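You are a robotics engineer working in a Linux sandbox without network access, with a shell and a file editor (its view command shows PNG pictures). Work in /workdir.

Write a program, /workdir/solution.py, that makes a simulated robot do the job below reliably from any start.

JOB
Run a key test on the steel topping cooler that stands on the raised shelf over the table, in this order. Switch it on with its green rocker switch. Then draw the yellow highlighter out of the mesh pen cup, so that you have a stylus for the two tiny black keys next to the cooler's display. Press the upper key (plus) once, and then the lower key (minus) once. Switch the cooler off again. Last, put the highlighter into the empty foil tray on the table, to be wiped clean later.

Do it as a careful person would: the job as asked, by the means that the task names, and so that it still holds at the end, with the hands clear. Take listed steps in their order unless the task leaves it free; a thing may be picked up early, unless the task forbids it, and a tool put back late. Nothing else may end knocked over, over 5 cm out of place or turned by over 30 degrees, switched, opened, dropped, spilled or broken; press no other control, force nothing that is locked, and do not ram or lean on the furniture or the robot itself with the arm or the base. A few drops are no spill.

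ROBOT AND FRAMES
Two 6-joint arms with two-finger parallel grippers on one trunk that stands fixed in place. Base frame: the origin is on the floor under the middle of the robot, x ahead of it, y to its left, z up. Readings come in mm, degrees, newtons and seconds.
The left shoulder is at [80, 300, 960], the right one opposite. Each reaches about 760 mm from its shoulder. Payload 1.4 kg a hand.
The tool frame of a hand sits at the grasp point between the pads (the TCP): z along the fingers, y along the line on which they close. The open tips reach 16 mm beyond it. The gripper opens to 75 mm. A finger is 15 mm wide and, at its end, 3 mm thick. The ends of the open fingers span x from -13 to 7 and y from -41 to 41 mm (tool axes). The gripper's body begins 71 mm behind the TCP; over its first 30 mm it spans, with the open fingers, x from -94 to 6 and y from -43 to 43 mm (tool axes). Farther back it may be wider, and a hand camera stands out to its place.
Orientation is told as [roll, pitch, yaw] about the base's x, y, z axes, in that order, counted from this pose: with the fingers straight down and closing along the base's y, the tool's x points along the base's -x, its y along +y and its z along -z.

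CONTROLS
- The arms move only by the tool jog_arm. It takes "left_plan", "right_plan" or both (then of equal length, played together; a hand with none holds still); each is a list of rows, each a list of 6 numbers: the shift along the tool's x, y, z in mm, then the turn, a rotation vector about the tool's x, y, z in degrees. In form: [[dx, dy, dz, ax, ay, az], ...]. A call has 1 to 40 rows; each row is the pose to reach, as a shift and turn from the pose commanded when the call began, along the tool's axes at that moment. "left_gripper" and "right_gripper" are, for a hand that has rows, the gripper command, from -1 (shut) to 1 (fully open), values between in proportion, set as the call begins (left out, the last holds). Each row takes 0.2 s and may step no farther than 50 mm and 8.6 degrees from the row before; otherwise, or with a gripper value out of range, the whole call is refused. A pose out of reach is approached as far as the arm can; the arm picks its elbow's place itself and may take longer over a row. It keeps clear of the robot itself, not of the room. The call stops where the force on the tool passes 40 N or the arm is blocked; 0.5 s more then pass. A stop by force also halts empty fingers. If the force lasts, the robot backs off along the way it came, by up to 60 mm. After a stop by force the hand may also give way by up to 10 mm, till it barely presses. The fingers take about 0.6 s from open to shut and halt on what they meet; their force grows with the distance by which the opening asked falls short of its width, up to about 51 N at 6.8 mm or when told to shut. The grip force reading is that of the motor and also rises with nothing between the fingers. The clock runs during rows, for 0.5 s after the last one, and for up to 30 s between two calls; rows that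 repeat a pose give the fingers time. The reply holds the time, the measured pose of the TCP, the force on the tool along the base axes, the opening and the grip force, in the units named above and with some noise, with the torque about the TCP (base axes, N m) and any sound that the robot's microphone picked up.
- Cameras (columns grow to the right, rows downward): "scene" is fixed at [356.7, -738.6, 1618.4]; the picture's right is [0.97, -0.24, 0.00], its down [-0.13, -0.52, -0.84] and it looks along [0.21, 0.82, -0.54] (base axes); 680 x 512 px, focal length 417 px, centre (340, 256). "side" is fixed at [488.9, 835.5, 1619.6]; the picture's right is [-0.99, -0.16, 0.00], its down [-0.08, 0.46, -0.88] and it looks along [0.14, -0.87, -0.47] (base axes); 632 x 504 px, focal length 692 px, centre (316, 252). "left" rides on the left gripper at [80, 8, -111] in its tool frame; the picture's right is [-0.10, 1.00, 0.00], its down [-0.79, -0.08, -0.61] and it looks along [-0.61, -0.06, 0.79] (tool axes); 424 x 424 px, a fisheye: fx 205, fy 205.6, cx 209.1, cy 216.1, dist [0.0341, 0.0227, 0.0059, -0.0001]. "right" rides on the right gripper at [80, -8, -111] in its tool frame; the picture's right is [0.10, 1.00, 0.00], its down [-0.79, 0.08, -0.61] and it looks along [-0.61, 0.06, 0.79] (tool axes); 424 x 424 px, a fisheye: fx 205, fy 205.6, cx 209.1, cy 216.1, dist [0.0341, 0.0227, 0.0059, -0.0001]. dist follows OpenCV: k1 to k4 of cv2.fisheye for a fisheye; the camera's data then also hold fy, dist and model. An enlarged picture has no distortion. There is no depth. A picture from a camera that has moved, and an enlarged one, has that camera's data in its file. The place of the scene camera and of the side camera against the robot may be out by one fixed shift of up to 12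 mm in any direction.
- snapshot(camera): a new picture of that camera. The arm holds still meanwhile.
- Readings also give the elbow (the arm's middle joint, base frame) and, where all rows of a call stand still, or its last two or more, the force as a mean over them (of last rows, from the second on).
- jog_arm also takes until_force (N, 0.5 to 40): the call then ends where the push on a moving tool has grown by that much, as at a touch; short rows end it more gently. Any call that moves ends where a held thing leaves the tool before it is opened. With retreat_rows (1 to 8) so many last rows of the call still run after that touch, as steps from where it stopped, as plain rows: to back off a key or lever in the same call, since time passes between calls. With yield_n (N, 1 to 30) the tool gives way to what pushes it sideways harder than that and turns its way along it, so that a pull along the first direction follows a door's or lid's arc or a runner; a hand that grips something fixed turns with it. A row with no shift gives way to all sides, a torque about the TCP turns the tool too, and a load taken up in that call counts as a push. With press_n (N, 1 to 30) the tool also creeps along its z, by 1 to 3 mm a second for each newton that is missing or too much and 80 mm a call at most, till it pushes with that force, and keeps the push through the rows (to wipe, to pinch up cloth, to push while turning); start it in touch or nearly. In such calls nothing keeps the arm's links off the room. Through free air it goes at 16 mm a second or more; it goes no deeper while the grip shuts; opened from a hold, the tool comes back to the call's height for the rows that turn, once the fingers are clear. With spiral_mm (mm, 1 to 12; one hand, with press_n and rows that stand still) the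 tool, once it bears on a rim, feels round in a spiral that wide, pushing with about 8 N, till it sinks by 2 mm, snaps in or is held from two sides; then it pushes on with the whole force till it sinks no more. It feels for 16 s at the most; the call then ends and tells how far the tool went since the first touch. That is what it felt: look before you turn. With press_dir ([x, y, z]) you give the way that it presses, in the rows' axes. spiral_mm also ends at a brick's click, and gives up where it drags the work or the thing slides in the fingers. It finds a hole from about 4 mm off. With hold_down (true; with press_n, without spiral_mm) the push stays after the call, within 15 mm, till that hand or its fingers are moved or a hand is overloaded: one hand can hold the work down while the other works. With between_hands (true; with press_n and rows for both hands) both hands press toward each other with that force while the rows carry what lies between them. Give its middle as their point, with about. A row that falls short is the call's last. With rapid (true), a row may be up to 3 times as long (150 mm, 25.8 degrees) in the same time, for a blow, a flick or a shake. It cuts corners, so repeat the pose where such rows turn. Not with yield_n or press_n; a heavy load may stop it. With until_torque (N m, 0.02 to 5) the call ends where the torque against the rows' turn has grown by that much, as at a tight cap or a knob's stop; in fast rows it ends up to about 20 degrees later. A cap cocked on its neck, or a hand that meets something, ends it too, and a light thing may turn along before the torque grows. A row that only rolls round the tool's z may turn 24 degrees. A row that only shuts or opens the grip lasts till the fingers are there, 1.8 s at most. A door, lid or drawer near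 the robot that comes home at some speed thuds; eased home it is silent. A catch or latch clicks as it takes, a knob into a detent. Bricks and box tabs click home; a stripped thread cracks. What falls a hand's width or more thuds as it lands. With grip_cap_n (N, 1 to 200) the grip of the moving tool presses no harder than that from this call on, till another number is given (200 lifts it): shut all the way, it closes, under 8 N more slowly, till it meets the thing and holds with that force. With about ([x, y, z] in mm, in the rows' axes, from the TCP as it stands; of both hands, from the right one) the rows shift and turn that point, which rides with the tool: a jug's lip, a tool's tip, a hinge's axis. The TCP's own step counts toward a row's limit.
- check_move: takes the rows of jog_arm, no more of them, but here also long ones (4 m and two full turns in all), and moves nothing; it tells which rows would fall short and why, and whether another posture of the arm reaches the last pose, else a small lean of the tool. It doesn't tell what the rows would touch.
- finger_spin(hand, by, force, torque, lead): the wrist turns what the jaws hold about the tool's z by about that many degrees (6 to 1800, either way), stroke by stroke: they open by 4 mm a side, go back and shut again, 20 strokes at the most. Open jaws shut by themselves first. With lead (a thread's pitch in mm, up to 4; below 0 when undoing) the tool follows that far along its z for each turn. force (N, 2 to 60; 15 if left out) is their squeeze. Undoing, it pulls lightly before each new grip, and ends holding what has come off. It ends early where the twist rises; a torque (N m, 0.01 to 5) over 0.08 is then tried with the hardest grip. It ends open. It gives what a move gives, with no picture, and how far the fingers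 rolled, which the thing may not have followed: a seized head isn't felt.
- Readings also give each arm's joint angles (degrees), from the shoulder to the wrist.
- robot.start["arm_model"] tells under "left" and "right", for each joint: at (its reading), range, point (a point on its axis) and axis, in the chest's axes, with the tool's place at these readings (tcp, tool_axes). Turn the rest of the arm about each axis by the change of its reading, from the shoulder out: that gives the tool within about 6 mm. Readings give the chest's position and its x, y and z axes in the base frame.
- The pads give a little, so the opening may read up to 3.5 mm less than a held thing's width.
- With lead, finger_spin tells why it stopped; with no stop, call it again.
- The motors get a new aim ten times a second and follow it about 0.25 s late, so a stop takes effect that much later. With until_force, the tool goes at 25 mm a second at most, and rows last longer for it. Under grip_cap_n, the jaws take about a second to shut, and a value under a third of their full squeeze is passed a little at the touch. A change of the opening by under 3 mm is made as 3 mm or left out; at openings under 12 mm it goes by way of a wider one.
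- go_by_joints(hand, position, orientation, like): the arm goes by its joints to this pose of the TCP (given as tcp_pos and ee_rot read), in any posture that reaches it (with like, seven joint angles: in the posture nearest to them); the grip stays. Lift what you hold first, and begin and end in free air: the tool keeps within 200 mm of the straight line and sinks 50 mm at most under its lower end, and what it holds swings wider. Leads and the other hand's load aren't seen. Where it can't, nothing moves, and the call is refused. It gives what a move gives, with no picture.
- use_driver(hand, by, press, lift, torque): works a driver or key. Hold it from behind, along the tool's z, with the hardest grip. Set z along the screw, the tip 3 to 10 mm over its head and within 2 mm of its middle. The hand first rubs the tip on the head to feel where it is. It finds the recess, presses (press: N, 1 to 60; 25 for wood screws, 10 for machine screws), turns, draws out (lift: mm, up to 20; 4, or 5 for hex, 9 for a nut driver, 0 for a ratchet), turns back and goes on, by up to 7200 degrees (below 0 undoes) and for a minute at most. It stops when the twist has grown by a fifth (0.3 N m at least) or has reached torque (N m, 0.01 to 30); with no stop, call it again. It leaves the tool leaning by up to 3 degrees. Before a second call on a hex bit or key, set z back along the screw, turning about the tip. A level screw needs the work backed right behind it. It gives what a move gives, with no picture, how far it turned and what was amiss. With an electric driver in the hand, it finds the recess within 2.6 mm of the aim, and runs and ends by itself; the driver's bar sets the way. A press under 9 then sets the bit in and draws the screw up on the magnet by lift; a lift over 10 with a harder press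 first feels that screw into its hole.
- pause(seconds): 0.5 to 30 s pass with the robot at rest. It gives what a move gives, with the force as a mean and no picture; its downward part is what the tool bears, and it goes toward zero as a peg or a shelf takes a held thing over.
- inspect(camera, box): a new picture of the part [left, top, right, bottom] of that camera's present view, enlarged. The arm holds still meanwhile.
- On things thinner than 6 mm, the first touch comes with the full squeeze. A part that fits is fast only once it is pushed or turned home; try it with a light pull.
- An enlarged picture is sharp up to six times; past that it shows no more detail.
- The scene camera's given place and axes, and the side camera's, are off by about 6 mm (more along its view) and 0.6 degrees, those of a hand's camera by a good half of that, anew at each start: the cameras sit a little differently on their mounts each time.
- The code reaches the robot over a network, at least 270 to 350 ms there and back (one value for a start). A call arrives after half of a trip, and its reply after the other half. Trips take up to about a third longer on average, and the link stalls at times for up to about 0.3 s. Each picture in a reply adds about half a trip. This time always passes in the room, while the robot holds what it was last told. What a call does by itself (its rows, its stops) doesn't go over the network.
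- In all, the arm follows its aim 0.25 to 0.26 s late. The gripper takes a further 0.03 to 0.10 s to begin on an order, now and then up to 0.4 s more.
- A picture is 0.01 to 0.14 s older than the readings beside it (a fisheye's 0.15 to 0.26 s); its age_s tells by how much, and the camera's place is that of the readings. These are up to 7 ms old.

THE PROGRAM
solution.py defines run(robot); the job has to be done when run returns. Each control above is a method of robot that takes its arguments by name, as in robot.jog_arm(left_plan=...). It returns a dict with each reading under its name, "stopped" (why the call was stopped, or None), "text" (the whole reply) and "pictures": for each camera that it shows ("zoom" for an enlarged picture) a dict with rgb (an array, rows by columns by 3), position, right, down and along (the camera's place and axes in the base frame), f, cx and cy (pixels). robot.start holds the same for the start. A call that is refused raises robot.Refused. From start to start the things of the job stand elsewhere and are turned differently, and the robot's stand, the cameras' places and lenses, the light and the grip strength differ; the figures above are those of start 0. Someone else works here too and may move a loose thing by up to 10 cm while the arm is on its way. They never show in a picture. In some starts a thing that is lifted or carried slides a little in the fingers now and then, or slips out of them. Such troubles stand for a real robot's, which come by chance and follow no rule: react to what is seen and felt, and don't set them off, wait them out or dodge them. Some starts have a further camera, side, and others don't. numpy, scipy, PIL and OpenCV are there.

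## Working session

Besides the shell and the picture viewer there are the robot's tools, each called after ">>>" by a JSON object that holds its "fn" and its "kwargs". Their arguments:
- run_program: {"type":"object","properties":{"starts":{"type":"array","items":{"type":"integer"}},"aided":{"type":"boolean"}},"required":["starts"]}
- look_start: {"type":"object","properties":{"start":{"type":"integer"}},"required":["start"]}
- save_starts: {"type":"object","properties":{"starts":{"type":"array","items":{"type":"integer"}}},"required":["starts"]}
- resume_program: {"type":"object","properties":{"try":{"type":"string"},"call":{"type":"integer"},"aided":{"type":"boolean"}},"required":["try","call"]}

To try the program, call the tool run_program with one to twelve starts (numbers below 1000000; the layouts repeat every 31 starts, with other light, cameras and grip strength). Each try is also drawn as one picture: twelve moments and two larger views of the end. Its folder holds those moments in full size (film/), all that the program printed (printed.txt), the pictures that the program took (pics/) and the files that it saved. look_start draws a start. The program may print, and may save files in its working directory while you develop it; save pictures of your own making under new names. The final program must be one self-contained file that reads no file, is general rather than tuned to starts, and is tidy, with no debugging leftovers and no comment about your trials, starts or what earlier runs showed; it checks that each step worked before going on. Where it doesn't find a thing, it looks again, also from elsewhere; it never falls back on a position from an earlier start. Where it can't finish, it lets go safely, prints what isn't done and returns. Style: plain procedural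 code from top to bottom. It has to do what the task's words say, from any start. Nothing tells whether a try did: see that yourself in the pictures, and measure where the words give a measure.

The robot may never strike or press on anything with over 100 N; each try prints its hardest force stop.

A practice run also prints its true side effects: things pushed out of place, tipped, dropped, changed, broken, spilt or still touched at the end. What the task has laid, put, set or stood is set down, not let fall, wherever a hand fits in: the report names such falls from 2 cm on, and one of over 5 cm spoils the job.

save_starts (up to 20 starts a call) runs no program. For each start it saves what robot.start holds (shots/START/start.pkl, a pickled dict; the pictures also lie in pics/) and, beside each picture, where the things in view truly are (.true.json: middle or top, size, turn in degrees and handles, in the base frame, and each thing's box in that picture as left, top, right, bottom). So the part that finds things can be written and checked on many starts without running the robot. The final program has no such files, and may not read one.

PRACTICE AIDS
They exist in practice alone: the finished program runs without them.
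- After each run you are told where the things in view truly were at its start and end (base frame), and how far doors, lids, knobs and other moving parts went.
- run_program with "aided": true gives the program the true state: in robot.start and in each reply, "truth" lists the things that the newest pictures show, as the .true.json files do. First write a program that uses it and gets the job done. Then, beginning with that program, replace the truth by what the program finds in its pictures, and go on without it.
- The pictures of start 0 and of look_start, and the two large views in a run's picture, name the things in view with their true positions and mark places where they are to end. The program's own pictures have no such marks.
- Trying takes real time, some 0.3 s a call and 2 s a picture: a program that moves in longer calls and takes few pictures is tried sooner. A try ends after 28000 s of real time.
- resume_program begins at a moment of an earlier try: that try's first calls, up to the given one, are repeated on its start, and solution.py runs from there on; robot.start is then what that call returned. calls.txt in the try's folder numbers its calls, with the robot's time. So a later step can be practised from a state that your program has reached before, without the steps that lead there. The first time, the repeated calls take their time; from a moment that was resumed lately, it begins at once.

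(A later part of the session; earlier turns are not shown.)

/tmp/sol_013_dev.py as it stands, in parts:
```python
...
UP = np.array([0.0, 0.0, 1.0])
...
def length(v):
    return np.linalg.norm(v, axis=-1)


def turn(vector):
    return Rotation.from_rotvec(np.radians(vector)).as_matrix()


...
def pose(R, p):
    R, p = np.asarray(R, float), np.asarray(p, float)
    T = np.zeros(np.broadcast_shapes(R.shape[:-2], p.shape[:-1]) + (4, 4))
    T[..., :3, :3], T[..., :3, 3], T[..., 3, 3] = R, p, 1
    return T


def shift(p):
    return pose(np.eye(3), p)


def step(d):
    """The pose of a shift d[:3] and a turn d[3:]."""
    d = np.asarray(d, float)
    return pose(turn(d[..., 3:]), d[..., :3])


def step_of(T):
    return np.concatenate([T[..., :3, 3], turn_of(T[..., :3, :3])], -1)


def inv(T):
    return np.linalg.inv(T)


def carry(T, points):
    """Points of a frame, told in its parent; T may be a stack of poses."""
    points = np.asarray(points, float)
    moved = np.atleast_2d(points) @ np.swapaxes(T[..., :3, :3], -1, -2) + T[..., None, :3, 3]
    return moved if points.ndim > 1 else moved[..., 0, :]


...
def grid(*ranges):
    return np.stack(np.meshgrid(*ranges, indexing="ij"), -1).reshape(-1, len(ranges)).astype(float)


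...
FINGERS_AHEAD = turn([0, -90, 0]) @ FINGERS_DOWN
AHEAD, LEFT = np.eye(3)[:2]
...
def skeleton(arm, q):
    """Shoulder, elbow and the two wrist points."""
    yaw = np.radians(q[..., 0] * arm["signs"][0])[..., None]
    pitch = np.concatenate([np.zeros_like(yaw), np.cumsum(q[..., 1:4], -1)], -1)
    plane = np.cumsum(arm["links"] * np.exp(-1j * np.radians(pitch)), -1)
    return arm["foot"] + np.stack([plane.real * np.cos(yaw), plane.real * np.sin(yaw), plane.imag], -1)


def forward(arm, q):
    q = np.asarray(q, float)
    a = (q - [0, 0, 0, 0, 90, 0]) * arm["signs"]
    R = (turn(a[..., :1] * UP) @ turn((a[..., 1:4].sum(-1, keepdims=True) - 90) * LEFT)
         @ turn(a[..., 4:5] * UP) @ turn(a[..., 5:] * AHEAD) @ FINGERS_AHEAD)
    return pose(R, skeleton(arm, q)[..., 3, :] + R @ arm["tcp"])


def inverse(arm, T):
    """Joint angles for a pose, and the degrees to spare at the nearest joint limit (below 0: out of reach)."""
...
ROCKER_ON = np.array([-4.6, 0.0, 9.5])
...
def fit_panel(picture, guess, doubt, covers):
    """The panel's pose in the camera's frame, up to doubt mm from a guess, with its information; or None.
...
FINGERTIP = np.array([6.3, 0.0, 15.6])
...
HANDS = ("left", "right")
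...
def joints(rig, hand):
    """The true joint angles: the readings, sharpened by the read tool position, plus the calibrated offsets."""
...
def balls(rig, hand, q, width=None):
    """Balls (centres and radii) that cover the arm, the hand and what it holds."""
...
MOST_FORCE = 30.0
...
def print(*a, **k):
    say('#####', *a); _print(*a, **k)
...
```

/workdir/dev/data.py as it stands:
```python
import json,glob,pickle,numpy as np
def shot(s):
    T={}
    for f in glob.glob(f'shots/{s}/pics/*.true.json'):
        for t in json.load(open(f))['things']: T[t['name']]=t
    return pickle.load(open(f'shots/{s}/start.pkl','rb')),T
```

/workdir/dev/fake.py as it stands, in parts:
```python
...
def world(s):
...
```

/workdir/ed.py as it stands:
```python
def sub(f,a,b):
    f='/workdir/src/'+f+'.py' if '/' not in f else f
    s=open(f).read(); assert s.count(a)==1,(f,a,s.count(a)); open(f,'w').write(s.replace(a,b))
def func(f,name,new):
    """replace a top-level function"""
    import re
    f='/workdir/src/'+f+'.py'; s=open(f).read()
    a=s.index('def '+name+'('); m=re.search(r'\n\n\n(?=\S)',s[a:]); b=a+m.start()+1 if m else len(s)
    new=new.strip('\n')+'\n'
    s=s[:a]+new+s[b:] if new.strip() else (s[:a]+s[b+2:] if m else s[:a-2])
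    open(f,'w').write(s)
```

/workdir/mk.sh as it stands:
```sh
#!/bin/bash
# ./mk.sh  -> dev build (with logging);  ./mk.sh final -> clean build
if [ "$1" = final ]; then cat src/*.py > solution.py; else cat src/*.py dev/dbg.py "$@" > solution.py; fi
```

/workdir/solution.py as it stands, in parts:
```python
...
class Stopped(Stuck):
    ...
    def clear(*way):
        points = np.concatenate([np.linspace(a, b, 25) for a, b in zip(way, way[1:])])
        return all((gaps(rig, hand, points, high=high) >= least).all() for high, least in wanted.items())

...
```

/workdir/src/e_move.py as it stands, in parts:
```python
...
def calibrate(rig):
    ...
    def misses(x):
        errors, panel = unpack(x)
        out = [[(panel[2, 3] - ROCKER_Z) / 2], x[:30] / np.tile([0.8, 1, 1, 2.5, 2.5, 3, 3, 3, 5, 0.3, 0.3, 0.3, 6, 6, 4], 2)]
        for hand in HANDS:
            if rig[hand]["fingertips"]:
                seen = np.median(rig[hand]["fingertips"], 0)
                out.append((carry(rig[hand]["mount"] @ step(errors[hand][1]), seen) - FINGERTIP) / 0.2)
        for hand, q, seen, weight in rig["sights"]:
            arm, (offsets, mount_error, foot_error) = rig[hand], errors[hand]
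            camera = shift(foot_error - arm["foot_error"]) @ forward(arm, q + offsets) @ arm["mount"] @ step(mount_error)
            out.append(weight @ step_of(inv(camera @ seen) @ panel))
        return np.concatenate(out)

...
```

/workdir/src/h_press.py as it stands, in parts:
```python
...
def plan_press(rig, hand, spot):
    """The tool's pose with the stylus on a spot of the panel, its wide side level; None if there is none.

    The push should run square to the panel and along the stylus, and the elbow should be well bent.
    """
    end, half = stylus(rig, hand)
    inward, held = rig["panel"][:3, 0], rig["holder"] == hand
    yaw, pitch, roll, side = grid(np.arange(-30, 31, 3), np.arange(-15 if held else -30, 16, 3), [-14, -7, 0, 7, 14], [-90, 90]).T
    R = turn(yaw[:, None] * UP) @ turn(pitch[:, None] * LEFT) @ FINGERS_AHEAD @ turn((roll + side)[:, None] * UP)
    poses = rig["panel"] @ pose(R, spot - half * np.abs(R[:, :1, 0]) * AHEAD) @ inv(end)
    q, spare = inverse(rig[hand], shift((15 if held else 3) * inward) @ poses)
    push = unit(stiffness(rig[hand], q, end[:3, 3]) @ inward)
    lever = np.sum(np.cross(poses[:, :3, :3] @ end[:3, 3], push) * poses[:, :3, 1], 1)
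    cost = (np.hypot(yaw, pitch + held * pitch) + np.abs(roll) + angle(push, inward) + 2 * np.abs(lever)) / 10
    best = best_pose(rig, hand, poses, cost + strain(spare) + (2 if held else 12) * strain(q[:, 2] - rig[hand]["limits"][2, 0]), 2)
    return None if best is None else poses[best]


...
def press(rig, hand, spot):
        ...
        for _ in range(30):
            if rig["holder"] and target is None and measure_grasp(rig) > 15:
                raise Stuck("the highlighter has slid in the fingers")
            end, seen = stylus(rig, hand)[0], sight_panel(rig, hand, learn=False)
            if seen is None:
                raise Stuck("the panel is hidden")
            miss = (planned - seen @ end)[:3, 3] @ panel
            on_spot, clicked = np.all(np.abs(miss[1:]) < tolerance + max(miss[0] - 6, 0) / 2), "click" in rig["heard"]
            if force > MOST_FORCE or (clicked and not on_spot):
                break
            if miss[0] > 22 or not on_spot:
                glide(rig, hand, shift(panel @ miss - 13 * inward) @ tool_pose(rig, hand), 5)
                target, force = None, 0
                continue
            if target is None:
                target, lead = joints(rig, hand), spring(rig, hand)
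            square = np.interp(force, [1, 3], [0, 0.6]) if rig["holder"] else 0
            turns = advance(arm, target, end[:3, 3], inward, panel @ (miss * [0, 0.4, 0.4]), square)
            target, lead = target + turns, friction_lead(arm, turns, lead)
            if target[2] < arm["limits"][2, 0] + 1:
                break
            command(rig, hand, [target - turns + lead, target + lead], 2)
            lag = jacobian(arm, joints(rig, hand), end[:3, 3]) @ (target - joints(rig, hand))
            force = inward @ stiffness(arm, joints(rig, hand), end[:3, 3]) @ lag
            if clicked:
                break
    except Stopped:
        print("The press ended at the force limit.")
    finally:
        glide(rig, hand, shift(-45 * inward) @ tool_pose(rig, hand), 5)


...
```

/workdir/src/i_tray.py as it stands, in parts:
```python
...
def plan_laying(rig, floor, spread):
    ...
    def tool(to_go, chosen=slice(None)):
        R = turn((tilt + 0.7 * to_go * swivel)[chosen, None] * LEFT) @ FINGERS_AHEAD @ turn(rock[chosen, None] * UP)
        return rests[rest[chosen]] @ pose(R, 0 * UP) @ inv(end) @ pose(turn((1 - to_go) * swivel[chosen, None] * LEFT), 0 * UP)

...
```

```bash
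cd /workdir && mkdir -p bak && cp -r src bak/src013 && cat > t20.py <<'E'
from dev.fake import *
for s in (2,3,6,9,10,11,13,15,16,18,20,23,26,28,29):
    rig=world(s); hand='left'; arm=rig[hand]; out=[]
    for e in ([1,0,16],[6,0,16],[1,39,16],[1,-39,16],[6,39,16]):
        yaw, pitch, roll, side = grid(np.arange(-30, 31, 3), np.arange(-36, 16, 3), [-14, 0, 14], [-90, 90]).T
        R = turn(yaw[:, None] * UP) @ turn(pitch[:, None] * LEFT) @ FINGERS_AHEAD @ turn((roll + side)[:, None] * UP)
        low=(R@np.array([0,e[1],0.]))[:,2]<=0
        best=None
        for d in np.arange(-6,25,.5):
            poses=rig['panel']@pose(R,ROCKER_ON+[d,0,0])@inv(shift(e)); ok=(inverse(arm,poses)[1]>0)&low
            if ok.any(): best=(d,yaw[ok].mean(),pitch[ok].mean())
        out.append('%5.1f(%3.0f %3.0f)'%best)
    print(s,*out)
E
python3 t20.py; grep -c . /dev/null; for r in runs/01[123]_*; do echo -n "$r "; awk '/===== switch True/{p=1} /===== take_st/{p=0} p' $r/trace.txt | awk '/pick_up/{pen=1} /stroke/{l=$0} END{print pen?"PEN":"finger", l}' | tr -s ' '; done
```

```text
2  11.0( -6 -22)  12.0( -6 -22)  14.0( 10 -28)  14.0(-22 -28)  15.5( 13 -29)
3   3.5(  9 -23)   5.0( 10 -22)   7.0( 26 -28)   7.0( -8 -28)   8.5( 26 -29)
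6   8.0(  8 -23)   9.5(  9 -22)  11.5( 25 -29)  11.5( -8 -29)  13.0( 27 -28)
9  -0.5(  0 -22)   0.5(  1 -22)   2.5( 17 -29)   2.5(-16 -28)   4.0( 20 -28)
10   9.5(  0 -21)  10.5(  2 -22)  12.5( 16 -28)  12.5(-16 -28)  14.0( 18 -28)
11  -1.0( -3 -21)   0.0( -5 -22)   2.0( 14 -28)   2.0(-20 -28)   3.5( 15 -28)
13  -5.5(  2 -22)  -4.0(  2 -22)  -2.0( 18 -28)  -2.0(-15 -28)  -1.0( 20 -28)
15  12.5( -1 -22)  14.0( -3 -22)  16.0( 16 -29)  16.0(-18 -28)  17.5( 18 -28)
16  15.5(  8 -23)  17.0(  9 -22)  19.0( 26 -29)  19.0( -8 -28)  20.5( 27 -30)
18  19.5( -2 -22)  21.0( -2 -22)  23.0( 15 -28)  23.0(-18 -28)  24.0( 16 -28)
20  24.5( -6 -23)  24.5( -6 -23)  24.5(  8 -30)  24.5(-20 -30)  24.5(  9 -30)
23  10.0( -2 -23)  11.5( -2 -22)  13.5( 15 -28)  13.5(-18 -28)  14.5( 16 -28)
26  24.5(  0 -23)  24.5(  0 -23)  24.5( 14 -28)  24.5(-12 -28)  24.5( 14 -28)
28  20.0(  1 -22)  21.5(  0 -22)  23.5( 16 -28)  23.5(-16 -28)  24.5( 18 -28)
29  24.5( -1 -22)  24.5( -1 -22)  24.5(  9 -26)  24.5(-13 -26)  24.5( 10 -26)
0
runs/011_start0 finger stroke miss [-1.9 -0.7 -1.3] force before 12.8 reading [-14.7 1.6 -4.8] q3 45
runs/011_start1 finger stroke miss [-1.4 -2.9 -2.6] force before -0.2 reading [-9. -5.7 -2.2] q3 54
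runs/011_start28 PEN stroke miss [-9.5 0.5 -3. ] force before 4.5 reading [-10.2 1.2 -2.5] q3 62
runs/011_start4 finger stroke miss [-2.3 -0.5 -0.7] force before 4.3 reading [-16.2 -2.7 -5.2] q3 87
runs/012_start35 finger stroke miss [-2.9 -0.6 -1.2] force before 7.9 reading [-15.5 -1.9 -3. ] q3 83
runs/012_start40 PEN stroke miss [-5.6 1.6 0.6] force before 23.2 reading [-17.1 3.3 -0.3] q3 57
runs/012_start59 PEN stroke miss [-8. 0.8 -5.3] force before 8.6 reading [-13.3 0.8 -2.7] q3 60
runs/012_start63 finger stroke miss [-1.6 -2.5 -3.3] force before 5.2 reading [-12.9 -8.2 -3.9] q3 54
runs/013_start42 PEN stroke miss [-6.8 1.1 2.2] force before 6.1 reading [-5.2 -0.5 0.4] q3 59
runs/013_start45 finger stroke miss [-2.4 0.3 -1. ] force before 9.6 reading [-19.8 -0.7 -5.8] q3 80
runs/013_start52 finger stroke miss [-2.5 -0.6 -2.7] force before 5.9 reading [-13.9 -8.2 -4.4] q3 77
runs/013_start54 finger stroke miss [-1.1 0.1 -0. ] force before 24.7 reading [-20.4 0.1 -5.2] q3 26
runs/013_start56 finger stroke miss [-2.5 -3.5 -3.1] force before 4.7 reading [-9.8 -5. -2.6] q3 76
runs/013_start90 PEN stroke miss [-6.8 1.3 0.3] force before 7.8 reading [-11. 0.2 -1.3] q3 62
```

```bash
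cd /workdir && grep -h "^panel" runs/011_start28/trace.txt runs/012_start59/trace.txt runs/013_start90/trace.txt runs/013_start42/trace.txt runs/013_start54/trace.txt | tr -s ' ' | sed 's/array//g'; grep -A3 "===== switch True" runs/013_start90/trace.txt; grep '^28\|^23\|^11 ' /tmp/b.txt /tmp/a.txt; cat > dev/replay.py <<'E'
import sys,pickle; sys.path.insert(0,'.'); sys.path.insert(0,'dev')
from solution import *
np.set_printoptions(suppress=True,linewidth=200,precision=1)
_c={}
def load(run,i):
    if run not in _c: _c.clear(); _c[run]=pickle.load(open('runs/%s/log.pkl'%run,'rb'))
    e=_c[run][i][1]; rig=dict(e['rig'],reading=e['reading'])
    return rig,list(e['pictures'].values())[0]
def log(run):
    load(run,0); return _c[run]
E
```

```text
panel [ 798.2 357.9 1249.9 0. 0. 4.3] 11 [(([ 0.2, 0.3, -0.7, -4.3, -1.5, 1.4, 1.7, 2.2, -4.4, -0.2, -0. , -0. , -3.2, -1.6, 0. ]), 4), (([-0.4, -0.2, 0.4, -1.8, 0.6, -4.2, -0.1, -0.9, 2.1, 0. , -0.1, -0. , 3.2, 1.6, 0.3]), 3)]
panel [ 797.6 358.6 1249.9 0. 0. 4.4] 11 [(([ 0.1, 0.2, -0.6, -4.2, -1.5, 1.2, 1.8, -0.4, 1.7, 0. , 0.1, 0. , -2.6, -1.3, 0.1]), 4), (([-0.4, -0.4, 0.5, -1.7, 0.5, -4.3, 2.3, -6.6, 2. , -0.1, -0.2, -0.1, 2.6, 1.3, 0.3]), 2)]
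panel [ 797.9 357.9 1250.1 0. 0. 4.4] 11 [(([ 0.4, 0.3, -0.6, -4.4, -1.2, 1.6, -0.5, -2. , -2. , 0. , 0.1, 0.1, -3.8, -0.1, -0. ]), 4), (([-0.3, -0.3, 0.4, -1.6, 0.7, -4.7, -0.2, -0.7, -1.3, 0.1, -0.4, -0.2, 3.8, 0.1, -0.2]), 2)]
panel [ 796.6 221.5 1250.3 0. 0. -3.3] 10 [(([-0.3, 0.5, -0.4, 1.8, -2.6, -3.4, 1.3, -0.7, -3.6, -0.2, -0.2, -0.1, 1.2, -1. , -0.9]), 4), (([-0.1, -0.5, 1. , 1.2, 0.8, 0.7, 0.4, -1.6, -1.6, 0.3, -0.1, -0. , -1.2, 1. , -0.4]), 2)]
panel [ 794.4 301.6 1250.3 0. 0. 1.8] 11 [(([ 1.1, 0.1, -0.4, -1. , 0.4, -1.1, -1.9, -3.4, -0.2, -0.3, -0.1, -0. , -4.4, -3.6, -0.4]), 4), (([ 0.2, -0.3, 0.8, 3.7, 3.9, -1. , 1.8, -1.7, 0.3, 0.1, 0.1, 0.1, 4.4, 3.6, -0.7]), 2)]
===== switch True
  fingers left 0 -> 0.0
  pic 24 scene find_pen<take_stylus<switch<attempt
  pic 25 scene find_pen<take_stylus<switch<attempt
/tmp/b.txt:23 left finger q[ -2  56  37 -28  75 -83] yaw -18 pitch 24 F[26.1 -0.9 10.6]
/tmp/b.txt:28 left finger q[ -6  50  45 -27 104  85] yaw 15 pitch 21 F[17.   0.1  6.4]
/tmp/a.txt:11 left finger None
```

```bash
cd /workdir && cat > t21.py <<'E'
# collect all panel sights of runs -> /tmp/sights.pkl
from dev.replay import *
out={}
for run in sys.argv[2:]:
    L=log(run); S=list(L[-1][1]['rig']['sights']); n=len(S); k=0
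    for i,(tag,e) in enumerate(L):
        if tag!='sight_panel' or i<24: continue
        k+=1
        rig,p=load(run,i); hand=list(e['pictures'])[0]
        if L[i-1][0]=='sight_panel' and L[i-2][0]=='sight_panel': continue
        guess=inv(p['pose'])@rig['panel']
        c,r=balls(rig,hand,joints(rig,hand)); c=carry(inv(p['pose']),c)
        f=fit_panel(p,guess,8,(c,r*(length(c)>90)))
        if f is None: continue
        spread = 4 * np.linalg.inv(f[1] + 1e-4 * np.eye(6)) + np.diag(np.square([1, 1, 1, 0.25, 0.25, 0.25]))
        S.append((hand,joints(rig,hand)-rig[hand]['offsets'],f[0],np.linalg.cholesky(np.linalg.inv(spread)).T))
    rig=L[-1][1]['rig']; out[run]=(n,S,{h:rig[h] for h in HANDS},rig['panel']); print(run,n,len(S))
pickle.dump(out,open(sys.argv[1],'wb'))
E
python3 t21.py /tmp/s1.pkl 011_start0 011_start1 011_start4 012_start40 013_start42 013_start45 & python3 t21.py /tmp/s2.pkl 013_start52 013_start54 013_start56 013_start90 012_start59; wait
cat > t22.py <<'E'
from dev.replay import *
from data import shot
D={**pickle.load(open('/tmp/s1.pkl','rb')),**pickle.load(open('/tmp/s2.pkl','rb'))}
for run,(n,S,arms,panel) in D.items():
    st,t=shot(int(run.split('start')[1])%31); w=t['topping cooler power switch']; yaw=np.degrees(np.arctan2(-w['axis'][0],w['axis'][1]))
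    P=pose(turn(yaw*UP),w['centre']); hand=min(HANDS,key=lambda h:length(P[:3,3]-arms[h]['foot'])); A=arms[hand]
    print(run,hand,'reach err %.1f'%(length((panel[:3,3]-A['foot'])[:2])-length((P[:3,3]-A['foot']+A['foot_error'])[:2])))
    for name,sf,ss,sl in (('plain',.01,.01,.01),('foot',20,.01,.01),('sag',.01,5,.01),('links',.01,.01,8),('all',10,5,4)):
        sig=np.r_[2,3,3,4,4,4, 3,3,5,.3,.3,.3, [sf]*3,[ss]*3,[sl]*3, .4]
        def res(x):
            arm=dict(A,foot=A['foot']-A['foot_error']+x[12:15],links=A['links']*(1+np.r_[0,x[18:21]]/abs(A['links'])))
            out=[x/sig,(carry(A['mount']@step(x[6:12]),np.median(A['fingertips'],0))-FINGERTIP)/.2]
            for h,q,seen,W in S:
                if h!=hand: continue
                b=skeleton(arm,q); r=length((b-arm['foot'])[:,:2]); rt=length((carry(forward(arm,q),[-40,0,-100])-arm['foot'])[:2])
                tq=np.array([((r[1]-r[0])+(r[2]-r[0])+(rt-r[0]))/1200,((r[2]-r[1])+(rt-r[1]))/700,(rt-r[2])/200])
                cam=forward(arm,q+x[:6]+np.r_[0,x[15:18]*tq,0,0])@A['mount']@step(x[6:12])
                out.append(W@step_of(inv(cam@seen)@P@step([0,0,0,0,0,x[21]])))
            return np.concatenate(out)
        r=least_squares(res,np.zeros(22),x_scale=sig,loss='soft_l1',f_scale=2.5)
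        print('   %-6s %5.1f'%(name,r.cost),r.x[:6],r.x[12:15],r.x[15:18],r.x[18:21])
E
python3 t22.py
```

```text
013_start52 10 21
013_start54 11 24
013_start56 8 17
013_start90 11 29
012_start59 11 23
011_start0 11 30
011_start1 11 24
011_start4 5 14
012_start40 10 24
013_start42 10 29
013_start45 6 15
011_start0 left reach err 19.3
   plain  158.8 [-0.3 -3.5  3.9 -4.8 -1.4 -3.2] [-0. -0. -0.] [ 0.  0. -0.] [-0. -0. -0.]
   foot    40.3 [-0.2  0.8 -0.6 -4.3 -1.6 -2.7] [-22.6   1.3   7.2] [ 0. -0.  0.] [ 0.  0. -0.]
   sag    102.3 [-0.2 -5.9  3.9 -4.9 -1.3 -2.9] [-0. -0. -0.] [2.4 0.8 0.5] [-0. -0. -0.]
   links   90.9 [-0.2 -0.3 -0.5 -3.5 -1.5 -3. ] [-0. -0.  0.] [ 0.  0. -0.] [  0.5  -5.2 -11.6]
   all     34.3 [-0.3 -0.7  0.4 -5.8 -1.6 -2.7] [-21.9   0.4   6.8] [ 1.1 -0.1  2.1] [-0.4  0.5  1.9]
011_start1 right reach err 3.9
   plain   34.8 [ 0.4 -0.4  0.4  0.1  0.8 -1.3] [-0.  0. -0.] [ 0.  0. -0.] [ 0. -0. -0.]
   foot    27.2 [-0.   0.4 -0.8  0.5  0.7 -1.1] [-3.5  4.8 -0.4] [ 0.  0. -0.] [ 0.  0. -0.]
   sag     21.4 [ 0.4 -1.1  0.3  0.1  0.8 -1. ] [-0.  0. -0.] [0.8 0.2 0.3] [ 0.  0. -0.]
   links   23.8 [ 0.4  0.2 -0.1  0.1  0.7 -1.1] [-0.  0. -0.] [ 0.  0. -0.] [ 1.8  0.5 -4. ]
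   all     20.0 [ 0.  -0.8  0.2  0.3  0.7 -1. ] [-1.3  4.3 -0.2] [ 0.7  0.2 -0. ] [ 0.6  1.3 -0.4]
011_start4 left reach err -2.0
   plain   19.6 [ 0.5  0.3 -0.2  1.5  1.   2.3] [ 0. -0. -0.] [0. 0. 0.] [ 0.  0. -0.]
   foot    18.7 [ 0.1  0.5 -0.7  1.7  0.9  2.2] [ 2.7 -2.8 -2.2] [0. 0. 0.] [ 0.  0. -0.]
   sag     15.5 [ 0.4 -1.3  0.1  0.3  0.8  2.3] [ 0. -0. -0.] [ 3.9 -0.3  1.6] [ 0.  0. -0.]
   links   17.1 [0.4 0.1 0.2 1.3 0.9 2.2] [ 0. -0. -0.] [0. 0. 0.] [ 1.5  2.8 -1.5]
   all     14.6 [-0.1 -0.9  0.1  0.2  0.7  2.3] [ 3.3 -2.3 -2.1] [ 3.  -0.2  1.6] [ 2.4  0.7 -0.1]
012_start40 left reach err -1.2
   plain   72.1 [ 1.4  1.  -2.   2.4  3.8 -2.2] [-0.  0.  0.] [0. 0. 0.] [0. 0. 0.]
   foot    63.3 [ 1.3  1.7 -1.3  1.3  3.6 -2.2] [-4.5 -0.1  9. ] [-0. -0.  0.] [0. 0. 0.]
   sag     71.1 [ 1.4  0.6 -1.8  1.7  3.8 -2.2] [-0.  0.  0.] [ 0.5 -0.1  1.2] [0. 0. 0.]
   links   67.0 [ 1.3  0.5 -0.8  1.7  3.7 -2.1] [-0.  0.  0.] [ 0.  0. -0.] [ 2.5  2.9 -2.2]
   all     47.4 [ 1.  -0.1  0.3 -0.1  3.5 -2. ] [-11.6  -1.8   5.4] [0.6 0.  1.6] [1.2 6.6 4.9]
013_start42 left reach err -4.0
   plain   54.9 [-0.7  1.5 -2.1  2.7 -2.3 -3.6] [ 0. -0.  0.] [-0. -0.  0.] [0. 0. 0.]
   foot    46.3 [-0.6  1.2 -0.5  1.6 -2.4 -3.5] [1.2 1.5 6.3] [0. 0. 0.] [ 0.  0. -0.]
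   sag     53.9 [-0.7  1.5 -2.1  0.8 -2.3 -3.7] [ 0. -0.  0.] [ 0.1 -0.   2.8] [0. 0. 0.]
   links   42.6 [-0.7  0.8 -0.6  1.9 -2.3 -3.7] [-0.  0.  0.] [0. 0. 0.] [ 2.2  2.8 -0.8]
   all     39.1 [-0.7  0.2  0.1 -0.6 -2.4 -3.5] [-1.9  1.3  4.7] [0.6 0.1 3.2] [0.4 3.1 2. ]
013_start45 left reach err 2.7
   plain   35.4 [-0.2 -0.7  1.   0.   1.5 -2.8] [-0. -0. -0.] [0. 0. 0.] [ 0.  0. -0.]
   foot    27.1 [-0.   0.6 -0.  -0.1  1.5 -3. ] [-4.4 -4.6 -0.3] [ 0. -0.  0.] [ 0.  0. -0.]
   sag     31.1 [-0.2 -1.9  1.2 -2.   1.3 -2.8] [-0. -0.  0.] [ 2.8 -0.1  3. ] [ 0. -0. -0.]
   links   32.1 [-0.2 -0.3  1.1 -0.2  1.3 -2.9] [-0. -0. -0.] [ 0. -0.  0.] [ 2.2  1.5 -2.9]
   all     22.6 [-0.1 -0.3  0.2 -2.1  1.5 -2.9] [-4.4 -5.2  0.1] [ 2.8 -0.5  2.6] [ 0.1  0.1 -1.2]
013_start52 right reach err -14.9
   plain   68.3 [-0.2  3.  -3.   5.1 -0.1  2.5] [ 0. -0.  0.] [-0. -0.  0.] [0. 0. 0.]
   foot    23.2 [ 0.2  0.4 -0.6  4.8  0.5  1.7] [13.6 -0.5 -3.1] [0. 0. 0.] [ 0.  0. -0.]
   sag     56.6 [-0.3  3.6 -2.7  3.5 -0.3  2. ] [ 0. -0.  0.] [-0.9 -0.3  1.8] [0. 0. 0.]
   links   45.4 [-0.1  1.  -0.2  4.1  0.2  2.1] [ 0. -0. -0.] [ 0. -0.  0.] [2.  5.8 4.1]
   all     19.8 [ 0.2 -0.4  0.2  3.5  0.6  1.6] [13.2 -0.9 -3.7] [0.4 0.1 1.6] [1.7 2.8 0.3]
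013_start54 left reach err 6.6
   plain   68.1 [ 0.6 -0.8  0.8 -1.2  1.3 -1.4] [-0. -0. -0.] [ 0.  0. -0.] [-0. -0. -0.]
   foot    36.3 [ 0.4  1.  -0.6 -1.2  1.  -1.3] [-9.9 -0.5  6.8] [ 0. -0.  0.] [0. 0. 0.]
   sag     52.6 [ 0.6 -1.9  0.9 -1.3  1.2 -1.4] [-0. -0.  0.] [0.9 0.3 0.5] [-0. -0. -0.]
   links   51.0 [ 0.6  0.1 -0.6 -0.6  1.1 -1.6] [-0. -0.  0.] [ 0.  0. -0.] [ 0.9 -1.2 -4.7]
   all     33.5 [ 0.4  0.5 -0.2 -2.2  1.  -1.3] [-12.5  -0.5   5.4] [ 0.3 -0.1  1.3] [0.9 1.9 1.3]
013_start56 right reach err -12.6
   plain   49.2 [ 1.   3.1 -2.9  5.2  1.9 -2. ] [ 0. -0.  0.] [-0. -0.  0.] [0. 0. 0.]
   foot    23.4 [ 0.6  0.9 -1.1  5.2  2.4 -2.6] [12.8  6.1 -2.8] [0. 0. 0.] [ 0.  0. -0.]
   sag     45.1 [ 1.   3.4 -2.6  3.8  1.8 -2.3] [ 0. -0. -0.] [-0.4 -0.3  1.7] [0. 0. 0.]
   links   38.9 [ 1.1  1.  -0.3  4.5  2.1 -2.3] [ 0. -0. -0.] [0. 0. 0.] [1.4 5.5 5.1]
   all     20.5 [ 0.8 -0.7  0.4  3.9  2.5 -2.6] [12.3  4.5 -3.2] [0.7 0.3 1.3] [2.6 3.2 3.2]
013_start90 left reach err 21.7
   plain  172.7 [-0.2 -3.6  4.3 -5.1 -0.6  1.4] [-0. -0. -0.] [ 0.  0. -0.] [-0. -0. -0.]
   foot    40.1 [-0.2  1.2 -0.9 -4.5 -1.1  1.5] [-25.5   1.5   8.8] [ 0. -0.  0.] [0. 0. 0.]
   sag    116.0 [-0.1 -5.3  3.8 -3.7 -0.5  1.5] [-0. -0. -0.] [ 1.5  1.1 -1.9] [-0. -0. -0.]
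   links  116.2 [-0.2 -0.1 -1.1 -3.2 -0.7  1.3] [-0. -0.  0.] [ 0.  0. -0.] [-0.8 -5.7 -9.9]
   all     38.3 [-0.3  0.2 -0.1 -5.2 -1.1  1.6] [-27.8   0.5   7.2] [ 0.5 -0.1  0.9] [0.3 2.9 1.9]
012_start59 left reach err 20.4
   plain  160.6 [-0.6 -3.5  4.1 -5.  -1.4  1.2] [-0. -0. -0.] [ 0.  0. -0.] [-0. -0. -0.]
   foot    27.3 [-0.6  1.  -0.9 -4.3 -1.5  1.1] [-24.1  -0.9   7. ] [-0. -0.  0.] [0. 0. 0.]
   sag    112.4 [-0.6 -4.7  3.4 -3.9 -1.5  1.2] [-0. -0. -0.] [ 1.1  1.1 -1.5] [-0. -0. -0.]
   links  107.6 [-0.6  0.1 -1.3 -3.2 -1.3  0.9] [-0. -0.  0.] [ 0.  0. -0.] [-1.2 -6.3 -9.1]
   all     26.6 [-0.7 -0.  -0.2 -5.4 -1.5  1.1] [-25.4  -1.5   6.4] [ 0.6 -0.   1.6] [-0.7  1.9  2.1]
```

```bash
cd /workdir && python3 - <<'E'
from ed import *
sub('e_move','0.3, 0.3, 0.3, 6, 6, 4]','0.3, 0.3, 0.3, 12, 6, 5]')
sub('h_press','(15 if held else 3)','(15 if held else 5)')
sub('h_press','''end[:3, 3]) @ lag
''','''end[:3, 3]) @ (lag - 0.3 * inward)
''')
sub('h_press','''            if force > MOST_FORCE or (clicked and not on_spot):''','''            if force > MOST_FORCE or (clicked and not (on_spot and rig["holder"])):''')
sub('i_tray','''        return rests[rest[chosen]] @ pose(R, 0 * UP) @ inv(end) @ pose(turn((1 - to_go) * swivel[chosen, None] * LEFT), 0 * UP)''',
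'''        creep, swivelled = 0.15 * to_go * swivel[chosen, None] * AHEAD, turn((1 - to_go) * swivel[chosen, None] * LEFT)
        return rests[rest[chosen]] @ pose(R, creep) @ inv(end) @ pose(swivelled, 0 * UP)''')
E
./mk.sh
```

```text
(no output)
```

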